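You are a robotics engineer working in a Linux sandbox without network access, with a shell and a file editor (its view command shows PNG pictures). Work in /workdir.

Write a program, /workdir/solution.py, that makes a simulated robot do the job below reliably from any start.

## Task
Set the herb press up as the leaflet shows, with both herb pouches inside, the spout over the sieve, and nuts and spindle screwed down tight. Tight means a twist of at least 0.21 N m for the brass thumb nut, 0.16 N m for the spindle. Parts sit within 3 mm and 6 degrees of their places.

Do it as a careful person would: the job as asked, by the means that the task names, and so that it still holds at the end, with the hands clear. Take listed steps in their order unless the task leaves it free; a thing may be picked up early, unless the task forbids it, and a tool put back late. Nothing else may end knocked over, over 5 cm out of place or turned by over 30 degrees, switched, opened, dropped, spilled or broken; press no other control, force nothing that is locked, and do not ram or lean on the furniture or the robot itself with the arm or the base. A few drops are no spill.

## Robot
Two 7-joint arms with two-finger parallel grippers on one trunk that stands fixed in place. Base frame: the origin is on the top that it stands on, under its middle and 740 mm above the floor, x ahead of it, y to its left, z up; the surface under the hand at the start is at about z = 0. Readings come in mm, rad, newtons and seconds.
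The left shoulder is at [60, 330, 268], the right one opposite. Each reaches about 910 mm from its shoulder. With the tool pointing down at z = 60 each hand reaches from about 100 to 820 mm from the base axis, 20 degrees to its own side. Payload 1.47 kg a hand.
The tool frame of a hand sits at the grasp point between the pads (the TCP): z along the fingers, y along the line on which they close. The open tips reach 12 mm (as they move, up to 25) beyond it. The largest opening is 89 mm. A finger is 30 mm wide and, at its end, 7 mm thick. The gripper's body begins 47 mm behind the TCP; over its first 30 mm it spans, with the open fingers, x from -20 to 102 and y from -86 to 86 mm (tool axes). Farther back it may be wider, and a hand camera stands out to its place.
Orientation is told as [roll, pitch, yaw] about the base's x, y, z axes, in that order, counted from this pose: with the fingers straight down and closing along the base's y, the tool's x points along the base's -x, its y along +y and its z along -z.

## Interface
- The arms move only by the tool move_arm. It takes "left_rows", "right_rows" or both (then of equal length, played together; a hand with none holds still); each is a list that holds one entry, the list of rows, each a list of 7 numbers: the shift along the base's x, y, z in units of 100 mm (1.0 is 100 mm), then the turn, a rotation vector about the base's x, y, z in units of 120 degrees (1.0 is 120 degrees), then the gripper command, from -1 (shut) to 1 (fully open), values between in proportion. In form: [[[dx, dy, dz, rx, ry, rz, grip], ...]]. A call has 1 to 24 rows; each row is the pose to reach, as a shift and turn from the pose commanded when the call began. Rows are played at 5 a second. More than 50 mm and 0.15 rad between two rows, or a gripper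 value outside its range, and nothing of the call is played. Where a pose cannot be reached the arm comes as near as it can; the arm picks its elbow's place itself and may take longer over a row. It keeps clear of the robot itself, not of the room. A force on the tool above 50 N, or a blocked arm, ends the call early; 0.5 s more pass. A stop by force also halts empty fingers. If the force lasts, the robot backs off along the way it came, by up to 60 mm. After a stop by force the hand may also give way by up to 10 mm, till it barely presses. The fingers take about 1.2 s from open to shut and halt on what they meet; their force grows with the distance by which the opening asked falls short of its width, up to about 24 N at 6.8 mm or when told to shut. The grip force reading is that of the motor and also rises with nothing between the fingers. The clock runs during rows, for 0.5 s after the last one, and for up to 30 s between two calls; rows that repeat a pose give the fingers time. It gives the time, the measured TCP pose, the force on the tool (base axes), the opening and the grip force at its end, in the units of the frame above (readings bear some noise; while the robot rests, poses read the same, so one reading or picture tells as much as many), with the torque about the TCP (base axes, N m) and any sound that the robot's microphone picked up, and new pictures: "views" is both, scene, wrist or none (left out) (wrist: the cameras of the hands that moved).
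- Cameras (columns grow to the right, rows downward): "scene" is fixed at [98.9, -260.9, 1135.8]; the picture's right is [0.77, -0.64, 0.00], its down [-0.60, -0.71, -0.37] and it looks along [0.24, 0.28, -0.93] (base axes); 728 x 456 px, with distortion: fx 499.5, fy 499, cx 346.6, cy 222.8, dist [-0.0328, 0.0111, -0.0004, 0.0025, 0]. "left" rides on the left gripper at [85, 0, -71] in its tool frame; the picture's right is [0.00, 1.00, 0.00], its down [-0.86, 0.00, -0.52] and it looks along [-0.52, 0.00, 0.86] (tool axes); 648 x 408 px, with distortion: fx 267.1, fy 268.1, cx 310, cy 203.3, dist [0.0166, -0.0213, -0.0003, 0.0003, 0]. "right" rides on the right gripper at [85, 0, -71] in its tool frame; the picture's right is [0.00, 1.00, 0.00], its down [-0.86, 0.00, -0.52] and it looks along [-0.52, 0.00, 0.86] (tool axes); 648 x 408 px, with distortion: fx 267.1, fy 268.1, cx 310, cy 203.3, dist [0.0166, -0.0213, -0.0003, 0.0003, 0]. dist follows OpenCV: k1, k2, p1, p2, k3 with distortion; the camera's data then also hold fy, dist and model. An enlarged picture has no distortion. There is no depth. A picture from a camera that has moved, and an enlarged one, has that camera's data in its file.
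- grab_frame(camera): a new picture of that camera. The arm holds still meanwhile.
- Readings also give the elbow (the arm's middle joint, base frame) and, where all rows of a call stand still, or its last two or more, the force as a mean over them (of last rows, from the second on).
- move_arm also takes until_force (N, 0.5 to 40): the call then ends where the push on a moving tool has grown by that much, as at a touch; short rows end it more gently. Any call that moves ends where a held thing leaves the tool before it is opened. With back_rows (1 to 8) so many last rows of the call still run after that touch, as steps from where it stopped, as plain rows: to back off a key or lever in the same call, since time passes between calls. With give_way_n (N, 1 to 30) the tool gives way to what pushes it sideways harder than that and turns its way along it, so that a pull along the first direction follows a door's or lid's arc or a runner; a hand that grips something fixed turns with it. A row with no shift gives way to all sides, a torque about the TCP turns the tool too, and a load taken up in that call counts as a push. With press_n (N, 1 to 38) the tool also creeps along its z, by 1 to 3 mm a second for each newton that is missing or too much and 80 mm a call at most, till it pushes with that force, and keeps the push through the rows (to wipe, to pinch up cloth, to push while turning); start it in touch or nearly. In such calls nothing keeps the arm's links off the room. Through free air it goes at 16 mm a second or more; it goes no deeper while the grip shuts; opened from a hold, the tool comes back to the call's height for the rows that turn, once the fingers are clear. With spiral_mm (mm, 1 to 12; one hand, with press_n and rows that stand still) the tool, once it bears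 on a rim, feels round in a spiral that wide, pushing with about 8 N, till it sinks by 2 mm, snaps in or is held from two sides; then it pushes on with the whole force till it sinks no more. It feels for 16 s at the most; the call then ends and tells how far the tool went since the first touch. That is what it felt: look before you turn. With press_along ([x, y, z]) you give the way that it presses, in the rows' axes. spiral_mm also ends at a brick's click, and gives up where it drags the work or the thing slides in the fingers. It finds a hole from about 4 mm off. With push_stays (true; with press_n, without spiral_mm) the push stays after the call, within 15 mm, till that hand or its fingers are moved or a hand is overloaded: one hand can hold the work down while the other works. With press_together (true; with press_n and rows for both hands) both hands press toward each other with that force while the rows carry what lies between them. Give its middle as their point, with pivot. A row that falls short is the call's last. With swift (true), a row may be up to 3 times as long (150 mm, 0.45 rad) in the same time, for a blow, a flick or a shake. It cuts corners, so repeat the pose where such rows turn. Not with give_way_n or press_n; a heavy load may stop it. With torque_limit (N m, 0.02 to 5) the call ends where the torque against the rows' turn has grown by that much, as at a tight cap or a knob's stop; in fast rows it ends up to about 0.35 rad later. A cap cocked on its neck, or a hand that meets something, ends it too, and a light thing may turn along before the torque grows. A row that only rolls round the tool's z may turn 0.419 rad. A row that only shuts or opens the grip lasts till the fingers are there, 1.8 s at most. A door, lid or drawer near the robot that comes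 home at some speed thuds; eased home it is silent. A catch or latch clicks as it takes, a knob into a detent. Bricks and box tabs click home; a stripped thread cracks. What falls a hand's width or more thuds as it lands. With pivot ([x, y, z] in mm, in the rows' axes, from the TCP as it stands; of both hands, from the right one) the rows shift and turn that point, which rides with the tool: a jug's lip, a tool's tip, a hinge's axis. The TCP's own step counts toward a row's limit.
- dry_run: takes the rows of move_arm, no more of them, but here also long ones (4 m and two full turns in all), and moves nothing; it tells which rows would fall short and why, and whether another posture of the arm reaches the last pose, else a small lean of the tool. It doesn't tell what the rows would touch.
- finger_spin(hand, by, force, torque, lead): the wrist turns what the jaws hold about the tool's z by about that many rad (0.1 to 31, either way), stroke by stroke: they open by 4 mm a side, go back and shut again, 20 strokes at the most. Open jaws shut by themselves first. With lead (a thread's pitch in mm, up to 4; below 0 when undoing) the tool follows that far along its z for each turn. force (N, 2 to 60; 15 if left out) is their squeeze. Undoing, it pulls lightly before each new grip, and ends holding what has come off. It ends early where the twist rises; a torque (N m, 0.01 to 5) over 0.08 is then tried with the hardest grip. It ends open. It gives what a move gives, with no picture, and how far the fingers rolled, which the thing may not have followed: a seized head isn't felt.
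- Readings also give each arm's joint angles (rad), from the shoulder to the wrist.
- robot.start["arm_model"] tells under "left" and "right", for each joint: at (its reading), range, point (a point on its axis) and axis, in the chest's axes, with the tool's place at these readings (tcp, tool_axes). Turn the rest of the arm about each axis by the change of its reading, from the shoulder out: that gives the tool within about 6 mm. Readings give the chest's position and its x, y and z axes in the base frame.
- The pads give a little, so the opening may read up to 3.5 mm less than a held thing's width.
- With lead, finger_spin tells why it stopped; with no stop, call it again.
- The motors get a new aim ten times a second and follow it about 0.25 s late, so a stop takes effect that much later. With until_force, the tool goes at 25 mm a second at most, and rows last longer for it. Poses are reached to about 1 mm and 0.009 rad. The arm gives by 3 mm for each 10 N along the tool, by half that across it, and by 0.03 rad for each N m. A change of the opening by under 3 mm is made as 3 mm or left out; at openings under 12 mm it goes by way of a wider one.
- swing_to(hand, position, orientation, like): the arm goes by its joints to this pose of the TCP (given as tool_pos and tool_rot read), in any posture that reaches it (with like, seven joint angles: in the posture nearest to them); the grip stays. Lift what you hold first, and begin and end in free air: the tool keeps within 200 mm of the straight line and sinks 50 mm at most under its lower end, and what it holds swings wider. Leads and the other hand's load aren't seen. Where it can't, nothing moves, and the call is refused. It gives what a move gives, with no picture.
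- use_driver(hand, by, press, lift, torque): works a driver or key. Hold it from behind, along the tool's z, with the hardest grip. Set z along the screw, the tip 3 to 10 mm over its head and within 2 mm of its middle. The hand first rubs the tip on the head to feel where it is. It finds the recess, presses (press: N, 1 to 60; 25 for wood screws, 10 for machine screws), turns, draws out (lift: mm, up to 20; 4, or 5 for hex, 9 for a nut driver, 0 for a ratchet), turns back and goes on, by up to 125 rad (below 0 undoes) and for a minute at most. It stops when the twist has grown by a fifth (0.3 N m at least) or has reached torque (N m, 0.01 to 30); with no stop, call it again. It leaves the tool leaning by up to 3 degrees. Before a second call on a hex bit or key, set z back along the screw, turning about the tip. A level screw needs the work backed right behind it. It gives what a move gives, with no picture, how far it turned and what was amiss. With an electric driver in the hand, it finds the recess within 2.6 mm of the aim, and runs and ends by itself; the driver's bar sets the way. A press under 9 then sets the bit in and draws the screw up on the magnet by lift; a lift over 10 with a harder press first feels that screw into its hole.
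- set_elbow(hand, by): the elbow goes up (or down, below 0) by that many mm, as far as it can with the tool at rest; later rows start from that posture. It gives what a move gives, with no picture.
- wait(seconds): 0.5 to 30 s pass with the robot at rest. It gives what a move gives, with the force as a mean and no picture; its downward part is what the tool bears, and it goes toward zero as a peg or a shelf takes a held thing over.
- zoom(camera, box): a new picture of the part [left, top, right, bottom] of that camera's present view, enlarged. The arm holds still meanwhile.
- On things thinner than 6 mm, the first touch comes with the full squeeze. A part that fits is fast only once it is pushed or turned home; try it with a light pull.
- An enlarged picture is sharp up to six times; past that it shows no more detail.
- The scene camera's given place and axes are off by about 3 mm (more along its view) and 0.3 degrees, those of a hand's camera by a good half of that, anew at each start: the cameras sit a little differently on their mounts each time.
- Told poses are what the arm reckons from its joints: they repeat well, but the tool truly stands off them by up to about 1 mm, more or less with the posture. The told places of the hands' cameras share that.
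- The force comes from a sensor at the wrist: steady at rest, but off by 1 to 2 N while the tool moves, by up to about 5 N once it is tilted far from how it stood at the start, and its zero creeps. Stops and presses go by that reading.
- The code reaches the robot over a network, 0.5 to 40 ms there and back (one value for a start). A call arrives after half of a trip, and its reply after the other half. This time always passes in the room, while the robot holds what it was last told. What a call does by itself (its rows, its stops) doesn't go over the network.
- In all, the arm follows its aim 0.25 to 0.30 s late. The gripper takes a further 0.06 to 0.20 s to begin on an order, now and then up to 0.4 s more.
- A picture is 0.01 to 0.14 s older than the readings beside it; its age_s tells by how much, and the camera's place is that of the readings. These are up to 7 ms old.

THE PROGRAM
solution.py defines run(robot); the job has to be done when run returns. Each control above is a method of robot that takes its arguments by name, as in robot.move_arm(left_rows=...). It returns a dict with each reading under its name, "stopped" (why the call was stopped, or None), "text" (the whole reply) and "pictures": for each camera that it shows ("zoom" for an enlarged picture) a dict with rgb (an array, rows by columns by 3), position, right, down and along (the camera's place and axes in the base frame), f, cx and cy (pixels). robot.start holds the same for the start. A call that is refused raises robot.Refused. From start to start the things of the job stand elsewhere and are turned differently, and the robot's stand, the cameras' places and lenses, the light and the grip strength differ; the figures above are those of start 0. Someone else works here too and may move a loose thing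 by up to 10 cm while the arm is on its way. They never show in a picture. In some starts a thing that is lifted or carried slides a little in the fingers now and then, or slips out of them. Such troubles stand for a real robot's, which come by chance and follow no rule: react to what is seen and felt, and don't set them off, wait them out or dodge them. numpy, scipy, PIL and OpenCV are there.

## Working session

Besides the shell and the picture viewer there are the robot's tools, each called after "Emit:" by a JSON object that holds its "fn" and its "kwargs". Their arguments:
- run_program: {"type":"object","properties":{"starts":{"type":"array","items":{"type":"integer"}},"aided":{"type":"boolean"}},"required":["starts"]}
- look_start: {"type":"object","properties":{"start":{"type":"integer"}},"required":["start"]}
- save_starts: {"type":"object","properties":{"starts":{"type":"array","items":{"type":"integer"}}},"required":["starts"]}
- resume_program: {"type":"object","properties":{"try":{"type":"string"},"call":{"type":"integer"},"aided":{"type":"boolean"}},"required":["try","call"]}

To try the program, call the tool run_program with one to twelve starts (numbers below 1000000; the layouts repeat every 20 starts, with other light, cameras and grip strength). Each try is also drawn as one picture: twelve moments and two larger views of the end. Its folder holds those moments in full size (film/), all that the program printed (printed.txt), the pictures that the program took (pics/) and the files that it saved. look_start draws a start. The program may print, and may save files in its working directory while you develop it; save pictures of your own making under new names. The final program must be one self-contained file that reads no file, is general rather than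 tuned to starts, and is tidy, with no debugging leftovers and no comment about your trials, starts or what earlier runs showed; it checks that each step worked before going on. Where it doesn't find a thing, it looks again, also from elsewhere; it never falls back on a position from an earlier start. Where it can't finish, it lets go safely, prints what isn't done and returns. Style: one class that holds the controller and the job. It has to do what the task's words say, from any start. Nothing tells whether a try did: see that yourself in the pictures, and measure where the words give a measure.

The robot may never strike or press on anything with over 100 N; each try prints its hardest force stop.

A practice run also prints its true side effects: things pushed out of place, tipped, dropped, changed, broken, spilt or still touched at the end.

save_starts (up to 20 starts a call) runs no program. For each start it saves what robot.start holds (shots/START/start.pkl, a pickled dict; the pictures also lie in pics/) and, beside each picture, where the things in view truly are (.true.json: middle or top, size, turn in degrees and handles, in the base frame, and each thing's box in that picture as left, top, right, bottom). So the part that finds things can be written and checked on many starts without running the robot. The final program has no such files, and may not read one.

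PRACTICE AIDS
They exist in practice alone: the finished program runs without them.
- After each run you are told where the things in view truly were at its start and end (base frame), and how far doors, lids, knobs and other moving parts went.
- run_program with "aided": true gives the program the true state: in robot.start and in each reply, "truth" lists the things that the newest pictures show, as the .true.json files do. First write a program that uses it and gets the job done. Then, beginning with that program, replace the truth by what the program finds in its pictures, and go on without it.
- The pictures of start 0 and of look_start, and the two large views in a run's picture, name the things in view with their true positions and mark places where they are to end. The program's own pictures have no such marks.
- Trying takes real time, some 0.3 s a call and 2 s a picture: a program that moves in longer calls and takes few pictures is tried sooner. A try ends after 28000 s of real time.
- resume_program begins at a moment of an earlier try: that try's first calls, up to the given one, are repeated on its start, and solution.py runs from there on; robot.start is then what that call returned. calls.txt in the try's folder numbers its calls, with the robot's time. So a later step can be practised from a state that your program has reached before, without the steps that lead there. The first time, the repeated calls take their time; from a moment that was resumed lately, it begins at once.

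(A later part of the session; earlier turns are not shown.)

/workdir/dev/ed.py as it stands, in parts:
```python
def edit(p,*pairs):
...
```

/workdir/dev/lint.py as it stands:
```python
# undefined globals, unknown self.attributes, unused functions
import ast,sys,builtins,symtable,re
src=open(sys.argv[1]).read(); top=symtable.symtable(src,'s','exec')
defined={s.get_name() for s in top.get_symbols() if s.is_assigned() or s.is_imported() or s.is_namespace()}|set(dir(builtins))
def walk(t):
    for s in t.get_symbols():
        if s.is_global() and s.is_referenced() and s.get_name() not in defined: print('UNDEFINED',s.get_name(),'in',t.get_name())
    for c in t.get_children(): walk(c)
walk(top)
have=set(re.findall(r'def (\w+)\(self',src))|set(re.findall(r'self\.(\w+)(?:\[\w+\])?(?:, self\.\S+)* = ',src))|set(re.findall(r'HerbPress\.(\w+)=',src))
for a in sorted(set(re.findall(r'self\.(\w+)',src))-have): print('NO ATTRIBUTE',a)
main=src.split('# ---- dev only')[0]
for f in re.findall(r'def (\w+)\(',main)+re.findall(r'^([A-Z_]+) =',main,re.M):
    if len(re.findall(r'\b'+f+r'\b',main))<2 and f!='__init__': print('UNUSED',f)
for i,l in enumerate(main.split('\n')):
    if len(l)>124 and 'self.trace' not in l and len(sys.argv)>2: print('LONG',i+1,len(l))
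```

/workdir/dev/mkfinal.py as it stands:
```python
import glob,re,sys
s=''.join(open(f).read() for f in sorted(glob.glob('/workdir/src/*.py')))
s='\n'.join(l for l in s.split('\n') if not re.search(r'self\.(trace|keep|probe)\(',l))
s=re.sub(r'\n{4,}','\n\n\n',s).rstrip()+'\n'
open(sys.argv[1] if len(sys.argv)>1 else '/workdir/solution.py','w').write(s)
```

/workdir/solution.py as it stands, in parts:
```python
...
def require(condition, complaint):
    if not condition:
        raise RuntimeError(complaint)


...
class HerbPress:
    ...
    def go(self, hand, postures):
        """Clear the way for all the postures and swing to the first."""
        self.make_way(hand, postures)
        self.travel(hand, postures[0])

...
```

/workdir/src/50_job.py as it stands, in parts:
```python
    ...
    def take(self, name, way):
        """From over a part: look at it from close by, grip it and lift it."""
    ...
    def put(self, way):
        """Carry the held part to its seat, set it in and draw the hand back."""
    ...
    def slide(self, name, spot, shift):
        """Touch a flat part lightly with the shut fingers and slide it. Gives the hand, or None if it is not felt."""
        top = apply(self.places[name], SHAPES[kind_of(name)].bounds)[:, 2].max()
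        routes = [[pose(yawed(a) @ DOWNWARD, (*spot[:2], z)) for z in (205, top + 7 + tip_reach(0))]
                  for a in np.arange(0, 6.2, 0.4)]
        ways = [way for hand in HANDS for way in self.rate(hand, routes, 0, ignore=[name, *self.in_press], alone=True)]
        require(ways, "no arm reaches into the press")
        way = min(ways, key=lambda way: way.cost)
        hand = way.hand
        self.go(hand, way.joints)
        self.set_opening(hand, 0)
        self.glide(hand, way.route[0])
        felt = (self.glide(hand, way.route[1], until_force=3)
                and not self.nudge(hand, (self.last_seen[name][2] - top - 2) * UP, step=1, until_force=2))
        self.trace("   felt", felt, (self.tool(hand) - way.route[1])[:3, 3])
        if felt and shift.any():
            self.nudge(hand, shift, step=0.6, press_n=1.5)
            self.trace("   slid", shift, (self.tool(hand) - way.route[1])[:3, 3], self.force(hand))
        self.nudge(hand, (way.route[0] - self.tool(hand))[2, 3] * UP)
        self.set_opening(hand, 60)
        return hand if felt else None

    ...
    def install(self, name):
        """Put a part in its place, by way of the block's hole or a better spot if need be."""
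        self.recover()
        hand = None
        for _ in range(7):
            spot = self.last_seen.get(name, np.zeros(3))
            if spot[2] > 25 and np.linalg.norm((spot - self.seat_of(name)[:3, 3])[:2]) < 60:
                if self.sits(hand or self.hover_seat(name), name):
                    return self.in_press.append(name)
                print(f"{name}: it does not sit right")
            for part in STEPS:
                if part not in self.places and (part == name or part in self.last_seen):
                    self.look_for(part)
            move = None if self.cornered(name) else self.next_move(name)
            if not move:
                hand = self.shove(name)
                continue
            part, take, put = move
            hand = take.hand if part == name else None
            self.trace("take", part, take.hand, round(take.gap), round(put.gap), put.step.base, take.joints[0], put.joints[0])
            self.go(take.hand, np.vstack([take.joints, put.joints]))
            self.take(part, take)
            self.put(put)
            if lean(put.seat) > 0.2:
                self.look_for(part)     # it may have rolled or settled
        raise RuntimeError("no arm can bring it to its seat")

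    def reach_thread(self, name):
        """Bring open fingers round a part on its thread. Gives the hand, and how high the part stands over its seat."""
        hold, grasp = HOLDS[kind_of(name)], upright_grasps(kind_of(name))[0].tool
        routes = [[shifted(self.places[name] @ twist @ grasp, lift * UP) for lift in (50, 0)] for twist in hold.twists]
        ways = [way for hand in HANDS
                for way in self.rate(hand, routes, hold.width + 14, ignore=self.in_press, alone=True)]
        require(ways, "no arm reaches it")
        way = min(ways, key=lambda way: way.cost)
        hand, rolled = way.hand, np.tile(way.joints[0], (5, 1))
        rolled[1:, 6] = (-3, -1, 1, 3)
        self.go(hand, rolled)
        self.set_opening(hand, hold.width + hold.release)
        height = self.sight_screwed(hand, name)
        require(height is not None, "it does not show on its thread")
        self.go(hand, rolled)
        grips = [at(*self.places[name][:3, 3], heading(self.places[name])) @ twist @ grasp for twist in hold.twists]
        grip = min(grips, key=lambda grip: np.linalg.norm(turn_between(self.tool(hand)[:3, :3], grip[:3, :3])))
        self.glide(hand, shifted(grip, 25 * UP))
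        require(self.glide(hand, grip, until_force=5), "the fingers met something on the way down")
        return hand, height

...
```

```bash
cd /workdir; sed -n 490,530p runs/036_start92/log.txt | cut -c1-220; echo; grep -n "50 N\|above\|too hard\|overload" runs/036_start92/log.txt | cut -c1-250; grep -n "call" runs/036_start92/log.txt | grep -v "changed by as much" | cut -c1-250
```

```text
1158    seen [ 384.42 -324.03    4.95] [-0.09  0.35  0.15] 1.326 0.83
1162    grip 52.0 27.0 [0.3 0.7 0. ]
1164    lifted 52.0 27.6 [ 0.3  0.7 -1.2]
1174   [shot 143 ]
1174    load [ 0.21 -0.07  0.08] [ 27.72   0.23 -10.7 ] 0.8
1174    block [ 0.58  1.25 -0.19] 0.78
1177   call move_arm stopped in row 22 (right hand): the force on the tool changed by as much as was asked; the commanded pose now lies on the row's line, as far along as the tool g
1182    down [0. 0. 0.] [0.52 0.3  1.29] [0.1 1.1 0.2] 52.0
1184    let go 65.5 [ 0.3  0.7 -0.3]
1184 take spindle right 58 67 frame [-0.05 -0.22  0.    2.44  0.01  0.92 -2.32] [ 0.68 -0.17  0.    2.01  0.    1.3  -2.47]
1190   [shot 144 ]
1190    block [-0.98 -0.14 -0.09] 0.81
1190    seen [ 484.57 -348.91    3.84] [-2.29 -0.56 -1.63] 0.01 0.76
1195   [shot 145 ]
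1195    block [ 0.11  0.21 -0.15] 0.75
1195    seen [ 485.47 -348.7     3.76] [ 0.91  0.22 -0.09] 0.007 0.77
1196    grip 45.2 27.1 [0.2 0.8 0. ]
1199    lifted 45.2 27.2 [ 0.3  0.8 -1.4]
1207   [shot 146 ]
1207    load [-1.52  0.65  0.47] [-0.3  -0.47  0.44] 0.68
1207    frame [0.22 1.05 0.04] 0.71
1213    down [ 0.64 -1.37  0.  ] [ 0.48 -0.91 -1.99] [0.  1.8 1.4] 44.8
1218    turned [396.14 -61.09 173.67] 0.131 [0.9 3.3 2.1] [-0.1, 0.05, 0.01]
1223    turned [396.74 -60.68 171.77] 2.744 [-1.1  0.6  2.6] [-0.13, 0.16, -0.02]
1225    pulled False [396.72 -60.63 175.17] [-0.7  0.7 -2.9]
1225   call move_arm stopped in row 1 (right hand): the force on the tool changed by as much as was asked; the commanded pose now lies on the row's line, as far along as the tool go
1231   call move_arm stopped in row 13 (right hand): the held thing left the tool; the commanded pose is now the measured one
1234 ERROR spindle the right arm was stopped in row 13 (right hand): the held thing left the tool; the commanded pose is now the measured one
1239   [shot 147 ]
1239    frame [ 1.6  -3.09 -0.15] 0.76
1239    seated spindle [ 0.13 -2.33 16.72] [-0.91  0.27 52.92] [0.7  0.67 1.   1.  ]
1244   [shot 148 ]
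1244   [shot 149 ]

149:347   call move_arm stopped in row 3 (left hand): the force on the tool passed its limit at 50 N (the readings are from after the stop); the commanded pose is now the measured one
149:347   call move_arm stopped in row 3 (left hand): the force on the tool passed its limit at 50 N (the readings are from after the stop); the commanded pose is now the measured one
516:1231   call move_arm stopped in row 13 (right hand): the held thing left the tool; the commanded pose is now the measured one
```

```bash
cd /workdir; cat dev/t_drop* 2>/dev/null | head -120; ls dev; cat build.sh
```

```text
WORD=dict(nut='thumb')
PROB=dict(beaker=(.1,.1),sieve=(.15,.1),pan=(.15,.15),disc=(.5,.1),sleeve=(.3,.15),pouch=(.2,.1),plunger=(.3,.15),crossbar=(.3,.2),nut=(.2,.1),spindle=(.3,.3))
def report(self,name,h,how):
    self.call('wait',seconds=2)
    k=kind_of(name); T={str(t['centre']):t for c in (h,'scene') for t in self.call('grab_frame',camera=c).get('truth',[]) if WORD.get(k,k) in t['name']}
    self.trace('DROP',name,how,[(np.round(np.array(t['centre'])-self.places['frame'][:3,3]),t.get('tilt')) for t in T.values()])
    raise RuntimeError('test drop')
_line_up=HerbPress.line_up
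def line_up(self,way):
    name=self.held.name; R=self.test_rng
    if way.step.base=='frame' and name in self.to_drop:
        self.to_drop.remove(name); h=way.hand
        for _ in range(30):
            d=np.array([*R.uniform(-38,38,2),R.uniform(0,25)])
            if np.hypot(*d[:2])>12 and self.clearance(h,self.solve(h,np.array([shifted(self.tool(h),d*k) for k in (.5,1)]),np.tile(self.joints(h),(2,1)))[0],self.opening(h)+8,self.load[h]).min()>5: break
        else: d=np.zeros(3)
        self.nudge(h,d); self.set_opening(h,self.opening(h)+8); report(self,name,h,d.round())
    return _line_up(self,way)
HerbPress.line_up=line_up
_carry=HerbPress.carry
def carry(self,hand,joints):
    name=self.held and self.held.name
    if name in self.to_lose and self.test_rng.random()<.6:
        self.to_lose.remove(name); _carry(self,hand,self.joints(hand)+(joints-self.joints(hand))*self.test_rng.uniform(.2,.9))
        p=self.tool(hand)[:3,3]; self.set_opening(hand,self.opening(hand)+8); report(self,name,hand,('way',(p-self.places['frame'][:3,3]).round()))
    return _carry(self,hand,joints)
HerbPress.carry=carry
def arm(self,R):
    self.test_rng=R; u={n:R.random() for n in STEPS}
    self.to_drop=[n for n in STEPS if u[n]<PROB[kind_of(n)][0]]; self.to_lose=[n for n in STEPS if 0<u[n]-PROB[kind_of(n)][0]<PROB[kind_of(n)][1]]
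    self.trace('will drop',self.to_drop,self.to_lose)
class Timeout(BaseException): pass
_call=HerbPress.call
def call(self,name,**a):
    if self.reading['t']-getattr(self,'t_step',1e9)>800: raise Timeout()
    return _call(self,name,**a)
HerbPress.call=call
_persist=HerbPress.persist
def persist(self,action,subject,tries=3):
    if action.__name__=='tighten': return
    self.t_step=self.reading['t']
    return _persist(self,action,subject,tries)
HerbPress.persist=persist
def run(robot):
    import builtins; pr=builtins.print; out=['']
    globals()['print']=lambda *a: out.append(' '.join(map(str,a)))
    R=np.random.default_rng(int(sum(p['rgb'].sum() for p in robot.start.get('pictures',{}).values()))+int(time.time())*(robot.start['t']>1))
    try:
        if robot.start['t']>1:
            self=resumed(robot); self.propped=set(); arm(self,R)
            for name,step in STEPS.items():
                if name in self.in_press: continue
                self.trace('STEP',name); self.persist(self.install,name,tries=8)
                if step.thread: self.persist(self.tighten,name)
        else:
            self=HerbPress(robot); arm(self,R); self.run()
    except Timeout: out.append('TIMEOUT')
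    except Exception as e: out.append(traceback.format_exc()[-300:])
    dump('kept',KEPT); pr(out[-1][-300:],round(time.time()-T0))
a.png
an1.py
an10.py
an11.py
an12.py
an13.py
an14.py
an15.py
an16.py
an17.py
an18.py
an19.py
an2.py
an20.py
an21.py
an22.py
an23.py
an24.py
an25.py
an26.py
an27.py
an28.py
an29.py
an3.py
an30.py
an31.py
an32.py
an33.py
an34.py
an35.py
an36.py
an4.py
an5.py
an6.py
an7.py
an8.py
an9.py
b.png
base0.py
both.sh
c.png
callno.py
d.png
data.py
dl1.py
dl2.py
ed.py
errs.sh
ev_survey.py
fake.py
fr_set.py
frs
geo.py
geo1.py
geo2.py
geo3.py
geo4.py
geo5.py
geo6.py
geo7.py
geo8.py
lay.py
lg.sh
lint.py
ly_ev.py
ly_set.py
lying.pkl
mkfinal.py
ml.pkl
mont.py
mr.pkl
multi.py
ovl.py
pc1.py
pc2.py
pc3.py
pc4.py
pics.py
pl1.py
places0.pkl
places1.pkl
places11.pkl
places12.pkl
places16.pkl
places17.pkl
places2.pkl
places3.pkl
places4.pkl
places6.pkl
places8.pkl
places9.pkl
po.pkl
po_set.py
pouch.pkl
pr.pkl
pr1.py
pr2.py
pr3.py
pr4.py
pr5.py
pr6.py
pr_set.py
refine.py
room.py
sc0.png
sc12.png
sc16.png
sc4.png
sc8.png
se_024.pkl
se_026.pkl
se_ev.py
se_set.py
show.py
sp1.py
sp2.py
sp3.py
sp4.py
sp5.py
spin.pkl
spin_set.py
st.py
t_bias.py
t_drop.py
t_flip.py
t_flip2.py
t_job.py
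t_nudge.py
t_plan.py
t_plan2.py
t_plan3.py
t_plan4.py
t_pouch.py
t_rec.py
t_right.py
t_survey.py
t_tip.py
t_x.py
tail_common.py
tri.py
tv.pkl
tv_ev.py
tv_set.py
vz.py
#!/bin/bash
cd /workdir; cat src/*.py dev/tail_common.py dev/$1.py > solution.py; python -c "import solution"
python dev/lint.py solution.py
```

```bash
cd /workdir; for s in 92 86 89; do echo "== $s"; n=$(grep -n "left the tool" runs/036_start$s/log.txt | grep call | tail -1 | cut -d: -f1); sed -n "$((n-10)),$((n+22))p" runs/036_start$s/log.txt | cut -c1-200; done; echo; sed -n 125,165p runs/036_start92/log.txt | cut -c1-220
```

```text
== 92
1196    grip 45.2 27.1 [0.2 0.8 0. ]
1199    lifted 45.2 27.2 [ 0.3  0.8 -1.4]
1207   [shot 146 ]
1207    load [-1.52  0.65  0.47] [-0.3  -0.47  0.44] 0.68
1207    frame [0.22 1.05 0.04] 0.71
1213    down [ 0.64 -1.37  0.  ] [ 0.48 -0.91 -1.99] [0.  1.8 1.4] 44.8
1218    turned [396.14 -61.09 173.67] 0.131 [0.9 3.3 2.1] [-0.1, 0.05, 0.01]
1223    turned [396.74 -60.68 171.77] 2.744 [-1.1  0.6  2.6] [-0.13, 0.16, -0.02]
1225    pulled False [396.72 -60.63 175.17] [-0.7  0.7 -2.9]
1225   call move_arm stopped in row 1 (right hand): the force on the tool changed by as much as was asked; the commanded pose now lies on the row's line, as far along as the tool go
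1231   call move_arm stopped in row 13 (right hand): the held thing left the tool; the commanded pose is now the measured one
1234 ERROR spindle the right arm was stopped in row 13 (right hand): the held thing left the tool; the commanded pose is now the measured one
1239   [shot 147 ]
1239    frame [ 1.6  -3.09 -0.15] 0.76
1239    seated spindle [ 0.13 -2.33 16.72] [-0.91  0.27 52.92] [0.7  0.67 1.   1.  ]
1244   [shot 148 ]
1244   [shot 149 ]
== 86
1884    lifted 45.3 27.2 [ 0.4  0.4 -0.7]
1893   [shot 206 ]
1893    load [-0.98  0.37  0.47] [-0.5  -0.57  0.63] 0.69
1893    frame [-0.27 -0.05  0.02] 0.69
1896   call move_arm stopped in row 12 (right hand): the force on the tool changed by as much as was asked; the commanded pose now lies on the row's line, as far along as the tool g
1899    down [0.18 0.96 0.  ] [ 0.88 -0.   -2.15] [0.5 0.2 0.6] 45.3
1904    turned [395.71 -59.31 173.43] 0.14 [-1.2 -1.2  3.7] [-0.19, 0.19, 0.01]
1909    turned [396.75 -58.96 172.13] 2.754 [0.3 0.1 3.6] [-0.07, 0.05, 0.0]
1911    pulled False [396.4  -59.08 175.53] [ 0.3  0.6 -2.5]
1911   call move_arm stopped in row 1 (right hand): the force on the tool changed by as much as was asked; the commanded pose now lies on the row's line, as far along as the tool go
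1917   call move_arm stopped in row 8 (right hand): the held thing left the tool; the commanded pose is now the measured one
1919 ERROR spindle the right arm was stopped in row 8 (right hand): the held thing left the tool; the commanded pose is now the measured one
1924   [shot 207 ]
1924    frame [0.99 0.35 0.13] 0.74
1924    seated spindle [ 1.11  0.38 18.84] [ 0.05 -0.21 22.06] [0.53 0.52 1.   1.  ]
1933   [shot 208 ]
1933   [shot 209 ]
== 89
1054    lifted 44.9 26.9 [ 0.2 -1.  -0.1]
1062   [shot 127 ]
1062    load [0.09 1.21 0.41] [-0.66  0.33 -0.15] 0.71
1062    frame [0.44 0.48 0.05] 0.61
1064   call move_arm stopped in row 12 (right hand): the force on the tool changed by as much as was asked; the commanded pose now lies on the row's line, as far along as the tool g
1067    down [0.22 0.93 0.  ] [ 0.16  1.06 -2.01] [ 0.1 -1.   1.2] 44.9
1073    turned [295.79  -9.4  173.72] 0.04 [ 1.1 -3.6  2.5] [0.16, -0.14, 0.05]
1078    turned [295.6   -8.46 171.92] 2.621 [-0.8 -2.1  3.6] [-0.04, 0.06, 0.05]
1080    pulled False [295.59  -8.66 174.72] [ 0.  -1.4 -2.3]
1080   call move_arm stopped in row 1 (right hand): the force on the tool changed by as much as was asked; the commanded pose now lies on the row's line, as far along as the tool go
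1082   call move_arm stopped in row 14 (right hand): the held thing left the tool; the commanded pose is now the measured one
1086 ERROR spindle the right arm was stopped in row 14 (right hand): the held thing left the tool; the commanded pose is now the measured one
1092   [shot 128 ]
1092    frame [ 0.67 -2.16 -0.01] 0.77
1092    seated spindle [ 0.41 -0.87 16.57] [-0.33  0.55 43.25] [0.74 0.72 1.   1.  ]
1096   [shot 129 ]
1096   [shot 130 ]

276 ERROR disc test drop
280    let go 60.5 [0.  0.3 0.3]
282   [shot 37 ]
282    frame [-0.53 -0.35 -0.58] 0.79
282    seated disc [2.58 0.6  0.01] [0.02 0.1  0.  ] [0.05 0.   0.41 0.  ]
283   [shot 38 ]
283    frame [ 0.45 -0.21 -0.33] 0.76
283    seated disc [ 2.52 -0.95  0.  ] [ 0.01  0.06 -0.  ] [0.02 0.   0.42 0.  ]
284   [shot 39 ]
284    frame [-0.14  0.43 -0.77] 0.81
284    seated disc [-0.93  2.49  0.01] [ 0.   -0.14  0.  ] [0.   0.   0.33 0.  ]
284   [shot 40 ]
284    frame [-0.11  0.34 -0.59] 0.79
284    seated disc [ 5.13  7.14 13.52] [-0.38 -0.12 -0.  ] [0.27 0.18 0.6  0.  ]
289   [shot 41 ]
294   [shot 42 ]
305   [shot 43 ]
305    propped [(array([412., -42.,  88.]), 33, 0.87, True), (array([412., -42.,  88.]), 33, 0.86, True), (array([412., -42.,  88.]), 33, 0.86, True)]
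305 found disc [411.7  -42.41  88.12] 33 0.87
305   [shot 44 ]
305    marks 0.86
305 take disc left 3 54 None [ 0.88  0.06  0.    2.27 -0.34  0.55 -0.6 ] [ 0.28  0.16  0.    2.23  0.33  0.72 -1.53]
346   [shot 45 ]
346    seen [413.05 -41.43  83.28] [-0.29 -0.82 -1.05] 0.572 0.87
347   call move_arm stopped in row 3 (left hand): the force on the tool passed its limit at 50 N (the readings are from after the stop); the commanded pose is now the measured one
350 ERROR disc the fingers do not get down round it
356   [shot 46 ]
356    frame [0.02 0.79 0.35] 0.78
356    seated disc [-2.29  2.63  0.01] [-0.03 -0.09 -0.  ] [0.18 0.18 0.42 0.  ]
359   [shot 47 ]
359    frame [ 0.16 -1.86  0.32] 0.77
359    seated disc [-1.33  2.64  0.02] [-0.08  0.2   0.  ] [0.3  0.3  0.41 0.  ]
361   [shot 48 ]
361    frame [0.09 0.85 0.22] 0.79
361    seated disc [0.39 1.09 0.01] [-0.11  0.24  0.  ] [0.3  0.29 0.41 0.  ]
361   [shot 49 ]
361    frame [ 0.1  -0.2   0.19] 0.79
361    seated disc [ 0.8   5.96 10.28] [-0.5   0.22 -0.  ] [0.34 0.31 0.41 0.  ]
367   [shot 50 ]
371   [shot 51 ]
378   [shot 52 ]
```

```bash
cd /workdir; grep -n "pulled" runs/03[4-6]_start*/log.txt | grep -v "pulled True" | cut -c1-200; echo; grep -c "pulled True" runs/03[4-6]_start*/log.txt; sed -n '/^    def start_thread/,/^    def let_go/p' /tmp/final_033.py
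```

```text
runs/034_start81/log.txt:413:1011    pulled False [344.97 107.6  191.58] [-0.6 -0.6 -0.5]
runs/036_start86/log.txt:619:1911    pulled False [396.4  -59.08 175.53] [ 0.3  0.6 -2.5]
runs/036_start89/log.txt:451:1080    pulled False [295.59  -8.66 174.72] [ 0.  -1.4 -2.3]
runs/036_start92/log.txt:514:1225    pulled False [396.72 -60.63 175.17] [-0.7  0.7 -2.9]

runs/034_start76/log.txt:3
runs/034_start77/log.txt:0
runs/034_start78/log.txt:3
runs/034_start79/log.txt:0
runs/034_start80/log.txt:0
runs/034_start81/log.txt:2
runs/034_start82/log.txt:0
runs/034_start83/log.txt:3
runs/034_start84/log.txt:0
runs/034_start85/log.txt:0
runs/035_start79/log.txt:0
runs/036_start86/log.txt:2
runs/036_start87/log.txt:3
runs/036_start88/log.txt:3
runs/036_start89/log.txt:2
runs/036_start90/log.txt:0
runs/036_start91/log.txt:0
runs/036_start92/log.txt:2
runs/036_start93/log.txt:1
runs/036_start94/log.txt:3
runs/036_start95/log.txt:3
    def start_thread(self, hand):
        """Press the held part on its thread and turn it as far as the wrist goes. True if it then withstands a pull."""
        room = WRIST_ROLL - self.wrist(hand)
        for _ in range(2):
            pivot = (self.tool(hand) @ self.held.place - self.tool(hand))[:3, 3]
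            self.nudge(hand, (0, 0, 0), -room / 2 * UP, press_n=4, press_along=[0, 0, -1], pivot=pivot.tolist(),
                       torque_limit=0.15)
        caught = not self.nudge(hand, 5 * UP, step=1, until_force=3)
        return caught

    def let_go(self, rise):
```

```bash
cd /workdir; python - <<'E'
exec(open('/workdir/dev/ed.py').read())
edit('src/50_job.py',
('require(ways, "no arm reaches into the press")','require(ways, "no arm reaches it")'),
("""            self.go(take.hand, np.vstack([take.joints, put.joints]))
            self.take(part, take)
""","""            self.blocked.append(take)       # till the hand has got there
            self.go(take.hand, np.vstack([take.joints, put.joints]))
            self.blocked.pop()
            self.take(part, take)
"""))
E
python dev/mkfinal.py; python dev/lint.py solution.py long; awk 'length($0)>120' solution.py; wc -l solution.py; grep -n "trace\|probe\|keep(\|truth\|open(" solution.py; python -c "import solution; print('ok')"; cp solution.py /tmp/final_037.py; diff /tmp/final_033.py solution.py | grep -c '^[<>]'; grep -n "blocked" solution.py
```

```text
2066 solution.py
ok
254
891:        self.blocked = []
1592:            if any(way.hand == hand and alike(way.route[-1], option.route[-1]) for way in self.blocked):
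1717:                self.blocked.append(way)
1968:            self.blocked.append(take)       # till the hand has got there
1970:            self.blocked.pop()
```

```bash
cd /workdir; sed -n 1,480p solution.py
```

```text
"""Sets up the herb press in the leaflet's order and screws its nuts and spindle down tight.

Things are found by fitting edge models to the hand cameras' pictures. Each part is sighted before it is gripped,
in the fingers and in its seat, and is set in by touch. Lengths are in mm, angles in rad, poses are 4 x 4 matrices.
"""
import contextlib
import functools
import itertools
from types import SimpleNamespace as Rec

import cv2
import numpy as np
from scipy import ndimage
from scipy.spatial.transform import Rotation

HANDS = ("left", "right")
OTHER = {"left": "right", "right": "left"}
UP = np.array([0.0, 0.0, 1.0])
DOWNWARD = np.diag([-1.0, 1.0, -1.0])       # tool axes at roll = pitch = yaw = 0
FULL_OPENING = 89.0
TROUBLES = (RuntimeError, ValueError, LookupError, cv2.error)

# Balls that cover the right arm with all joints at zero: link, x, y, z from the shoulder, radius.
# The left arm is its mirror image.
ARM_BALLS = np.array([
    (0, 0, 0, -230, 62), (0, 0, 0, -160, 52), (1, 0, 0, -80, 52), (1, 0, 15, 0, 60),
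    (2, 0, 85, 0, 60), (2, 0, 85, 60, 54), (2, 0, 55, 125, 58), (2, 0, 0, 150, 54), (2, 0, 0, 195, 50),
    (3, 25, 0, 245, 52), (3, 52, 5, 293, 60), (4, 52, -85, 293, 56), (4, 25, -85, 345, 50),
    (4, -10, -50, 400, 56), (4, -25, 0, 420, 52), (4, -25, 0, 470, 47), (5, -25, -15, 520, 48),
    (5, -25, -55, 575, 44), (5, -25, -60, 635, 46), (6, -25, 0, 635, 50), (6, -101, 0, 625, 50),
    (6, -101, 0, 690, 42)], float)
HAND_BALLS = np.array([(0, 0, -90, 90), (0, 0, -20, 70), (85, 0, -85, 40)], float)
PARKED_BALLS = np.array([(0, 0, -230, 62), (0, 0, -160, 52), (0, 0, -80, 52), (0, 0, 0, 135), (0, 0, 110, 125)], float)
ARM_MARGIN = 14.0
WRIST_ROLL = 2.8
SWIVELS = (0.0, 0.45, -0.45, 0.9, -0.9)
TRAVEL_FLOOR = 50.0                         # swings pass over loose parts, wherever these may have been put


def require(condition, complaint):
    if not condition:
        raise RuntimeError(complaint)


def turn(vector):
    """Rotation matrix of a rotation vector."""
    return Rotation.from_rotvec(vector).as_matrix()


def yawed(angle):
    return turn(UP * angle)


def turn_between(first, second):
    """Rotation vector that takes the first axes to the second."""
    return Rotation.from_matrix(second @ np.swapaxes(first, -1, -2)).as_rotvec()


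def pose(axes, origin):
    matrix = np.eye(4)
    matrix[:3, :3], matrix[:3, 3] = axes, origin
    return matrix


def heading(matrix):
    return np.arctan2(matrix[1, 0], matrix[0, 0])


def lean(matrix):
    """Angle between the z axis and the vertical."""
    return np.arccos(np.clip(matrix[2, 2], -1, 1))


def shifted(matrix, shift):
    return pose(matrix[:3, :3], matrix[:3, 3] + shift)


def alike(first, second):
    """Whether two poses are nearly the same."""
    return (np.linalg.norm((first - second)[:3, 3]) < 15
            and np.linalg.norm(turn_between(first[:3, :3], second[:3, :3])) < 0.45)


def apply(matrix, points):
    return np.asarray(points, float) @ matrix[:3, :3].T + matrix[:3, 3]


def box(xs, ys, zs, frame=np.eye(4)):
    spans = np.array([xs, ys, zs], float)
    return Rec(round=False, bore=0, frame=frame @ pose(np.eye(3), spans.mean(1)), half=np.ptp(spans, axis=1) / 2)


def cylinder(radius, zs, x=0, y=0, bore=0, frame=np.eye(4)):
    solid = box((x - radius, x + radius), (y - radius, y + radius), zs, frame)
    solid.round, solid.bore = True, bore
    return solid


def placed(matrix, solids):
    return [Rec(**{**vars(solid), "frame": matrix @ solid.frame}) for solid in solids]


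def distance_to(solid, points):
    """Signed distance of points from a box or cylinder."""
    local = np.abs((points - solid.frame[:3, 3]) @ solid.frame[:3, :3])
    x, y, z = local[..., 0], local[..., 1], local[..., 2] - solid.half[2]
    if solid.round:
        radius = np.hypot(x, y)
        x = np.maximum(radius - solid.half[0], solid.bore - radius if solid.bore else -np.inf)
        return np.hypot(np.maximum(x, 0), np.maximum(z, 0)) + np.minimum(np.maximum(x, z), 0)
    x, y = x - solid.half[0], y - solid.half[1]
    outside = np.sqrt(np.maximum(x, 0) ** 2 + np.maximum(y, 0) ** 2 + np.maximum(z, 0) ** 2)
    return outside + np.minimum(np.maximum(np.maximum(x, y), z), 0)


def ball_gap(first, first_radii, second, second_radii):
    """The least gap between two sets of balls, for each row of such sets."""
    squares = ((first ** 2).sum(-1)[..., None] + (second ** 2).sum(-1)[..., None, :]
               - 2 * first @ np.swapaxes(second, -1, -2))
    return (np.sqrt(np.abs(squares)) - np.reshape(first_radii, (-1, 1)) - second_radii).min((-1, -2))


def surface_points(solid, step):
    """Points on the edges and faces of a solid, about step apart."""
    ticks = [np.linspace(-h, h, int(np.ceil(2 * h / step)) + 1) for h in solid.half]
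    if solid.round:
        angles = np.linspace(0, 2 * np.pi, max(8, 3 * len(ticks[0])), endpoint=False)
        points = np.array([(solid.half[0] * np.cos(a), solid.half[0] * np.sin(a), z)
                           for a in angles for z in ticks[2]])
    else:
        points = np.array(list(itertools.product(*ticks)))
        points = points[np.isclose(np.abs(points), solid.half).any(1)]
    return apply(solid.frame, points)


def tip_reach(opening):
    """How far the finger tips stand beyond the TCP: they swing on 55 mm links."""
    return np.sqrt(55.0 ** 2 - (opening / 2 - 9) ** 2) - 30.0


def hand_solids(opening):
    """The hand in tool axes; the two finger ends come first."""
    inner, tip = opening / 2, tip_reach(opening)
    layers = [(15, inner, inner + 7, tip - 12, tip), (15, inner, inner + 14, tip - 45, tip - 12),
              (19, inner / 2, inner + 26, -60, tip - 45), (10, 40, inner / 2 + 64, -88, -42)]
    fingers = [box((-x, x), (side * y0, side * y1), (z0, z1)) for x, y0, y1, z0, z1 in layers for side in (1, -1)]
    return fingers + [box((-21, 21), (-54, 54), (-78, -47)), box((-32, 32), (-52, 52), (-150, -78)),
                      cylinder(42, (-180, -120)), box((-62, -30), (-19, 19), (-126, -90)),
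                      box((74, 114), (-17, 17), (-104, -62)), box((30, 80), (-8, 8), (-140, -90))]


@functools.cache
def hand_points(opening):
    return [surface_points(solid, 11 if i < 4 else 24) for i, solid in enumerate(hand_solids(opening))]


# ---------------------------------------------------------------------- models and pictures

def strokes(points, directions):
    """Edge points, each with a second point a little farther along the edge."""
    return np.stack([points, points + 0.1 * directions / np.linalg.norm(directions, axis=-1, keepdims=True)])


def ring(radius, z, x=0, y=0, lobes=0.0):
    angles = np.linspace(0, 2 * np.pi, int(np.clip(2.6 * radius, 14, 90)), endpoint=False) + [[0], [1e-3]]
    radii = radius + lobes * np.cos(6 * angles)
    points = np.stack([x + radii * np.cos(angles), y + radii * np.sin(angles), np.full_like(angles, z)], -1)
    return strokes(points[0], points[1] - points[0])


def line(start, end):
    span = np.subtract(end, start)
    count = int(np.clip(np.linalg.norm(span) / 3, 2, 30))
    return strokes(start + span * ((np.arange(count) + 0.5) / count)[:, None], span)


def rectangle(xs, ys, z):
    corners = [(xs[0], ys[0], z), (xs[1], ys[0], z), (xs[1], ys[1], z), (xs[0], ys[1], z)]
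    return np.hstack([line(corners[i - 1], corners[i]) for i in range(4)])


def chord(start, ray, radius):
    """Where rays enter and leave an endless cylinder about the z axis."""
    a, b = (ray[:, :2] ** 2).sum(1) + 1e-12, (start[:, :2] * ray[:, :2]).sum(1)
    square = b * b - a * ((start[:, :2] ** 2).sum(1) - radius ** 2)
    half = np.where(square > 0, np.sqrt(np.abs(square)) / a, -np.inf)
    return -b / a - half, -b / a + half


def hidden(solids, points, eye, grow):
    """Which points the solids, grown by so much, hide from the eye."""
    result = np.zeros(len(points), bool)
    for solid in solids:
        start, ray = (points - solid.frame[:3, 3]) @ solid.frame[:3, :3], (eye - points) @ solid.frame[:3, :3]
        half = solid.half + grow
        cuts = (np.array([-half, half])[:, None] - start) / (ray + 1e-12)
        near, far = np.maximum(cuts.min(0).max(1), 0), np.minimum(cuts.max(0).min(1), 1)
        if solid.round:
            first, last = chord(start, ray, half[0])
            near, far = np.maximum(near, first), np.minimum(far, last)
        if solid.bore:
            first, last = chord(start, ray, solid.bore - grow)
            far[(first <= near) & (last >= far)] = -1
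        result |= near < far
    return result


def camera_pose(picture):
    axes = np.array([picture[key] for key in ("right", "down", "along")]).T
    return pose(Rotation.from_matrix(axes).as_matrix(), picture["position"])


def make_shot(picture, mount):
    """A picture with its camera, its colours (brightness, red, yellow) and the directions of its edges."""
    rgb = picture["rgb"].astype(np.float32)
    image = cv2.GaussianBlur(np.log(rgb + 25), (0, 0), 0.9)
    mix = np.float32([[1 / 3, 1, 0], [1 / 3, -1, 1], [1 / 3, 0, -1]])
    colour = np.log(cv2.GaussianBlur(rgb, (0, 0), 0.8) + 10) @ mix
    grey = (np.abs(colour[..., 1]) < 0.17) & (np.abs(colour[..., 2] - 0.05) < 0.22) & (colour[..., 0] > 4.2)
    colour -= np.median(colour[grey][::7], axis=0) if grey.sum() > 1000 else np.float32([5, 0, 0.05])
    gx, gy = (cv2.Sobel(image, cv2.CV_32F, *order, scale=1 / 8) for order in ((1, 0), (0, 1)))
    power = (gx * gx + gy * gy).sum(2)
    field = np.dstack([(gx * gx - gy * gy).sum(2), 2 * (gx * gy).sum(2)])
    soft = sum((cv2.GaussianBlur(slope, (0, 0), 3) ** 2).sum(2) for slope in (gx, gy))
    sharp = (power - soft).clip(0) / (power + 5 * np.median(power) + 6e-5)
    field *= (sharp / (power + 1e-9))[..., None]
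    areas = [(-2 * colour[..., 0] - 0.9).clip(0, 1),
             cv2.GaussianBlur((np.sqrt(power) / 0.12).clip(0, 1) * sharp, (0, 0), 1.2)]
    told = camera_pose(picture)
    return Rec(told=told, camera=told @ mount, focal=picture["f"], centre=np.array([picture["cx"], picture["cy"]]),
               size=np.array(image.shape[1::-1]), image=image, colour=colour, areas=areas,
               field=functools.cache(lambda spread: cv2.GaussianBlur(field, (0, 0), spread) if spread > 1 else field))


def project(shot, points):
    local = (points - shot.camera[:3, 3]) @ shot.camera[:3, :3]
    return local[..., :2] / np.maximum(local[..., 2:], 1e-3) * shot.focal + shot.centre


def in_view(shot, points, screens=()):
    pixels = project(shot, points)
    seen = ((pixels > 2) & (pixels < shot.size - 3)).all(1)
    seen[seen] = ~hidden([*shot.screens, *screens], points[seen], shot.camera[:3, 3], 0.8)
    return seen


def sample(image, pixels):
    """Values of the image at a table of pixels."""
    if not pixels.size:
        return np.zeros(pixels.shape[:2] + image.shape[2:])
    return np.concatenate([cv2.remap(image, part, None, cv2.INTER_LINEAR)
                           for part in np.array_split(pixels.astype(np.float32), len(pixels) // 30000 + 1)])


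def visible_edges(shot, shape, place, screens=(), whole=False):
    """The shape's edges that show in the picture, and what share they are of those that face the camera."""
    eye = apply(np.linalg.inv(place), shot.camera[:3, 3])
    edges = list(shape.edges)
    for solid in shape.sides:
        x, y, _ = apply(np.linalg.inv(solid.frame), eye)
        radius, _, half = solid.half
        for sign in (1, -1) if np.hypot(x, y) > radius else ():
            angle = np.arctan2(y, x) + sign * np.arccos(radius / np.hypot(x, y))
            x0, y0 = radius * np.cos(angle), radius * np.sin(angle)
            edges.append(apply(solid.frame, line((x0, y0, -half), (x0, y0, half))))
    edges = np.hstack(edges)
    edges = edges[:, ~hidden(shape.solids, edges[0], eye, -0.35)]
    if abs(place[2, 2]) < 0.9 and not shape.areas:      # rims that are seen edge on count only once
        cells = project(shot, apply(place, edges[0])) / shot.focal * np.linalg.norm(eye) // 2
        edges = edges[:, np.unique(cells @ [1, 1e4], return_index=True)[1]]
    seen = in_view(shot, apply(place, edges[0]), screens) | whole
    return edges[:, seen], seen.mean()


def edge_score(shot, edges, shifts, blur=0.0):
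    """How well the picture's edges follow these (-1 to 1), for each shift of them; blur is in mm."""
    first, second = project(shot, edges)
    angle = 2 * np.arctan2(*(second - first).T[::-1])
    spread = blur * shot.focal / np.linalg.norm(edges[0].mean(0) - shot.camera[:3, 3])
    values = sample(shot.field(round(2 * spread) / 2), project(shot, edges[0] + shifts[:, None]))
    return -(values[..., 0] * np.cos(angle) + values[..., 1] * np.sin(angle)).mean(1)


def colour_score(shot, shape, points):
    """How well the picture has the shape's colour (0 to 1) at each row of points."""
    values = sample(shot.colour, project(shot, points))
    outside = np.maximum(shape.colour[0] - values, values - shape.colour[1]).clip(0) / [0.2, 0.05, 0.08]
    return np.exp(-(outside ** 2).sum(2)).mean(1)


def area_score(shot, shape, place, shifts, screens):
    """How dark and how ribbed the picture is where the shape is so (0 to 1), for each shift."""
    total = np.zeros(len(shifts))
    for image, (points, covers) in zip(shot.areas, shape.areas):
        points = apply(place, points)
        seen = in_view(shot, points, [*screens, *placed(place, covers)])
        values = sample(image, project(shot, points + shifts[:, None]))
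        total += np.where(seen, values, 0.5).mean(1) / 2
    return total


def grid(reach, step):
    """Shifts along x, y and z within the given reach for each."""
    ticks = [np.arange(-(r // step), r // step + 1) * step for r in reach]
    return np.stack(np.meshgrid(*ticks, indexing="ij"), -1).reshape(-1, 3)


def search(shot, shape, places, reach, step, screens=(), axes=np.eye(3)):
    """The best of the places, each tried all over a grid along the axes."""
    shifts, best, best_score = grid(reach, step) @ axes.T, places[0], -np.inf
    for place in places:
        edges, _ = visible_edges(shot, shape, place, screens)
        if edges.shape[1] > 10:
            scores = edge_score(shot, apply(place, edges), shifts, step / 3)
            scores += area_score(shot, shape, place, shifts, screens)
            if scores.max() > best_score:
                best, best_score = shifted(place, shifts[scores.argmax()]), scores.max()
    return best


def nearest_edges(shot, edges, reach):
    """For each edge point: its normal in the picture, how far off the picture's edge lies and if there is one."""
    first, second = project(shot, edges)
    along = (second - first) / np.linalg.norm(second - first, axis=1, keepdims=True).clip(1e-9)
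    normal = along[:, ::-1] * [1, -1]
    ticks = np.arange(-reach - 1, reach + 1.1, 0.5)
    across = first[:, None] + ticks[:, None] * normal[:, None]
    profile = sum(sample(shot.image, across + side * along[:, None]) for side in (-1.5, 0, 1.5)) / 3
    slope = np.linalg.norm(profile[:, 2:] - profile[:, :-2], axis=2)
    before, middle, after, ticks = slope[:, :-2], slope[:, 1:-1], slope[:, 2:], ticks[2:-2]
    worth = ((middle >= before) & (middle > after)) * np.minimum(middle, 0.08) * np.exp(-1.4 * (ticks / reach) ** 2)
    pick = np.arange(len(first)), worth.argmax(1)
    bend = np.minimum(before[pick] - 2 * middle[pick] + after[pick], -1e-9)
    found = (worth[pick] > 0) & (middle[pick] > 0.016)
    return normal, np.where(found, ticks[pick[1]] + 0.25 * (before[pick] - after[pick]) / bend, 0), found


def fit(shots, shape, place, spread, screens=(), mount_spread=(1e-4,) * 6, pivot=None):
    """Fit the shape's place to the pictures' edges; spread is how far it may be off: x, y, z, turns about the pivot.

    With mount_spread the camera's seat on the hand is fitted as well, and the shots' cameras follow it.
    """
    middle = apply(place, shape.middle) if pivot is None else pivot
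    prior = 1 / np.array([*spread, *mount_spread]) ** 2
    start, cameras, change = place, [shot.camera for shot in shots], np.zeros(12)
    for reach in (5, 3.5, 2.5, 2, 1.5):
        rates, misses = [np.zeros((0, 12))], [np.zeros(0)]
        for shot in shots:
            edges = apply(place, visible_edges(shot, shape, place, screens)[0])
            if edges.shape[1]:
                normal, offset, found = nearest_edges(shot, edges, reach)
                local = apply(np.linalg.inv(shot.camera), edges[0])
                push = np.column_stack([normal, -(normal * local[:, :2]).sum(1) / local[:, 2]])
                push *= shot.focal / local[:, 2:]
                world = push @ shot.camera[:3, :3].T
                columns = world, np.cross(edges[0] - middle, world), -push, -np.cross(local, push)
                rates.append(np.hstack(columns)[found])
                misses.append(offset[found])
        rates, misses, step = np.vstack(rates), np.concatenate(misses), np.zeros(12)
        for _ in range(6):
            weights = 0.3 / (1 + ((misses - rates @ step) / (reach / 2.5)) ** 2) ** 2
            step = np.linalg.solve(rates.T @ (rates * weights[:, None]) + np.diag(prior),
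                                   rates.T @ (weights * misses) - prior * change)
        change += step
        axes = turn(change[3:6])
        place = pose(axes, middle + change[:3] - axes @ middle) @ start
        for shot, camera in zip(shots, cameras):
            shot.camera = camera @ pose(turn(change[9:]), change[6:9])
    return place


def judge(shot, shape, place, screens=()):
    """How well the picture bears out the shape at that place (0 to 1), and how much of it is in view."""
    edges, share = visible_edges(shot, shape, place, screens)
    if edges.shape[1] < 12:
        return 0.0, 0.0
    edges = apply(place, edges)
    still = np.zeros((1, 3))
    score = np.sqrt(nearest_edges(shot, edges, 1.5)[2].mean() * edge_score(shot, edges, still)[0].clip(0))
    if shape.areas:
        score = (score + area_score(shot, shape, place, still, screens)[0]) / 1.8
    return float(score), share


def tipped(bounds, middle, tilt, roll=0.0):
    """The place of a thing on the bench, rolled and then tipped by the tilt, with its middle over the origin."""
    axes = turn([0, -tilt, 0]) @ yawed(roll)
    return pose(axes, -(axes @ middle) * [1, 1, 0] - (bounds @ axes[2]).min() * UP) if tilt else np.eye(4)


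def make_shape(solids, edges, sides=None, colour=None, patch=None, turns=0, tilts=(0,), perches=(), areas=(),
               middle=None, marks=None):
    """A thing's model, standing upright on the origin.

    solids hide and obstruct; edges, and the outlines of the round sides, are what pictures show of it;
    areas, if given, are points that look dark and points that look ribbed, each with what may cover them.
    Its colour shows along the patch. It looks the same after each whole turn / turns (0: after any turn).
    It can rest on the bench at the tilts (degrees, the usual one first), and on the wooden block at the perches.
    marks, if given, are edges that only one of its two faces has.
    """
    bounds = np.vstack([surface_points(solid, 10) for solid in solids])
    middle = (bounds.min(0) + bounds.max(0)) / 2 if middle is None else middle
    rests = [tipped(bounds, middle, tilt, np.pi / 2 * (turns < 2)) for tilt in np.radians(tilts)]
    return Rec(solids=solids, edges=edges, sides=[s for s in solids if s.round] if sides is None else sides,
               colour=np.array(colour, float), patch=patch, turns=turns, perches=perches, areas=areas, middle=middle,
               marks=marks, bounds=bounds, rests=rests)


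# Lowest and highest brightness, redness and yellowness, against the bench.
GREY = (-0.5, -0.08, -0.13), (0.8, 0.04, 0.04)
WHITE = (-0.05, -0.06, -0.10), (1.2, 0.05, 0.04)
BLACK = (-2.5, -0.10, -0.16), (-0.68, 0.05, 0.04)
RED = (-1.1, 0.45, -0.15), (0.2, 1.6, 0.25)
OLIVE = (-0.65, 0.06, 0.20), (0.05, 0.13, 0.36)
BRASS = (-0.8, 0.10, 0.55), (0.7, 0.32, 1.3)
GREEN = (-1.0, -0.55, 0.02), (-0.1, -0.22, 0.20)

POST_Y, BEAKER_X = 68.0, -79.4
SPOUT = pose(turn([0, np.pi / 2 + 0.19, 0]), [46, 0, 10])
LUGS = [pose(yawed(np.pi / 6 + k * np.pi / 3), [0, 0, 0]) for k in range(6)]
LOBES = [cylinder(5, (71.5, 86.5), 20.8 * np.cos(k * np.pi / 3), 20.8 * np.sin(k * np.pi / 3)) for k in range(6)]
SHANK = cylinder(5.5, (2, 71.5))
BOARD = pose(turn([0, 0.484, 0]), [0, 0, 0])

# What to keep clear of, from the press: the back wall, the left wall, the display stand and its steps.
ROOM = [box((353, 900), (-2000, 2000), (0, 2000)), box((-2000, 900), (600, 1200), (0, 2000)),
        box((-130, 110), (-1500, -488), (0, 22)), box((80, 110), (-1500, -488), (0, 90)),
        box((-130, 110), (-1500, -545), (0, 160))]

FIXTURES = {"leaflet": Rec(near=(150, -270, 0), reach=(60, 90, 0)), "block": Rec(near=(90, -290, 0), reach=(45, 45, 0))}


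def raised(height):
    return pose(np.eye(3), height * UP)


SHAPES = {
    "frame": make_shape(
        [box((-110, 55), (-88, 88), (0, 12)), cylinder(47.3, (12, 64.5)), cylinder(52, (57, 69), bore=48),
         cylinder(27, (12, 18), x=BEAKER_X, bore=24),
         *(cylinder(radius, zs, y=y) for y in (POST_Y, -POST_Y) for radius, zs in ((8, (12, 165)), (3.8, (165, 190))))],
        [ring(52.1, 68.9), ring(48.4, 68.9), ring(47.2, 64.9),
         *(rectangle((-110, 55), (-88, 88), z) for z in (2.3, 12)),
         ring(27, 17.8, x=BEAKER_X), ring(24.1, 17.6, x=BEAKER_X), ring(23.1, 14.1, x=BEAKER_X),
         *(ring(radius, z, y=y) for y in (POST_Y, -POST_Y) for radius, z in ((8, 165), (3, 190)))],
        sides=[cylinder(radius, zs, y=y) for y in (POST_Y, -POST_Y)
               for radius, zs in ((8, (30, 165)), (3.8, (167, 188)))],
        colour=GREEN, patch=ring(40, 64), turns=1),
    "block": make_shape(
        [box((-20, 20), (-25, 125), (0, 30))],
        [ring(7, 30), *(rectangle((-20, 20), (-25, 125), z) for z in (0, 29.5)),
         *(line((x, y, 0), (x, y, 30)) for x in (-20, 20) for y in (-25, 125))]),
    "leaflet": make_shape(
        [box((0, 3), (-210, 210), (0, 300), BOARD), box((60, 200), (-210, 210), (0, 110))],
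        [apply(BOARD, line((0, y0, z0), (0, y1, z1))) for y0, z0, y1, z1 in
         ((-210, 3.5, 0, 3.5), (0, 3.5, 210, 3.5), (-210, 3, -210, 150), (210, 3, 210, 150),
          (-84, 14, -84, 85), (-157, 14, -157, 85), (-84, 85, -157, 85))]),
    "beaker": make_shape(
        [cylinder(22, (0, 36), bore=19.3), cylinder(20, (0, 2.5))],
        [ring(22, 36), ring(19.3, 36), ring(22, 2), ring(20.6, 0)],
        sides=[cylinder(22, (0, 36))], colour=WHITE, patch=ring(20.6, 36), tilts=(0, 90, 180)),
    "sieve": make_shape(
        [cylinder(23.4, (9, 21), bore=20.8), cylinder(20.8, (9, 12), bore=15.4), cylinder(17.5, (0, 9))],
        [ring(23.4, 21), ring(20.8, 21), ring(23.4, 9.9), ring(15.4, 12), ring(17.2, 0), ring(15.8, 0)],
        sides=[cylinder(23.4, (9, 21))],
        colour=RED, patch=ring(22, 21), tilts=(0, 90, 180)),
    "pan": make_shape(
        [cylinder(46, (0, 24), bore=43.25), cylinder(43.25, (0, 3)), cylinder(4, (0, 31), frame=SPOUT)],
        [ring(45.95, 24), ring(43.3, 24), ring(46, 0.5), ring(2.9, 9.3), apply(SPOUT, ring(4, 31)),
         *(apply(lug, rectangle((31, 34), (-3.5, 3.5), 8.2)) for lug in LUGS)],
        sides=[cylinder(46, (0, 24))] + 3 * [cylinder(4, (2, 31), frame=SPOUT)],
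        colour=GREY, patch=ring(44.6, 24), turns=1, tilts=(0, 180), marks=ring(43.3, 24)),
    "disc": make_shape(
        [cylinder(24.5, (0, 9), bore=3.6)], [ring(24.4, 8.8), ring(24.45, 1), ring(3.6, 8.9)],
        colour=BLACK, patch=ring(21, 9), tilts=(0, 90, 180), marks=np.hstack([ring(r, 9) for r in (10.8, 15.8, 20.8)])),
    "sleeve": make_shape(
        [cylinder(29, (0, 62), bore=25.9)], [ring(29, 62), ring(25.9, 62), ring(29, 0.2)],
        colour=GREY, patch=ring(27.3, 62), tilts=(0, 90)),
    "pouch": make_shape(
        [cylinder(22.9, (3, 18))], [ring(22.3, 18), ring(22.6, 3)], colour=OLIVE, patch=ring(18, 20), tilts=(0, 90)),
```

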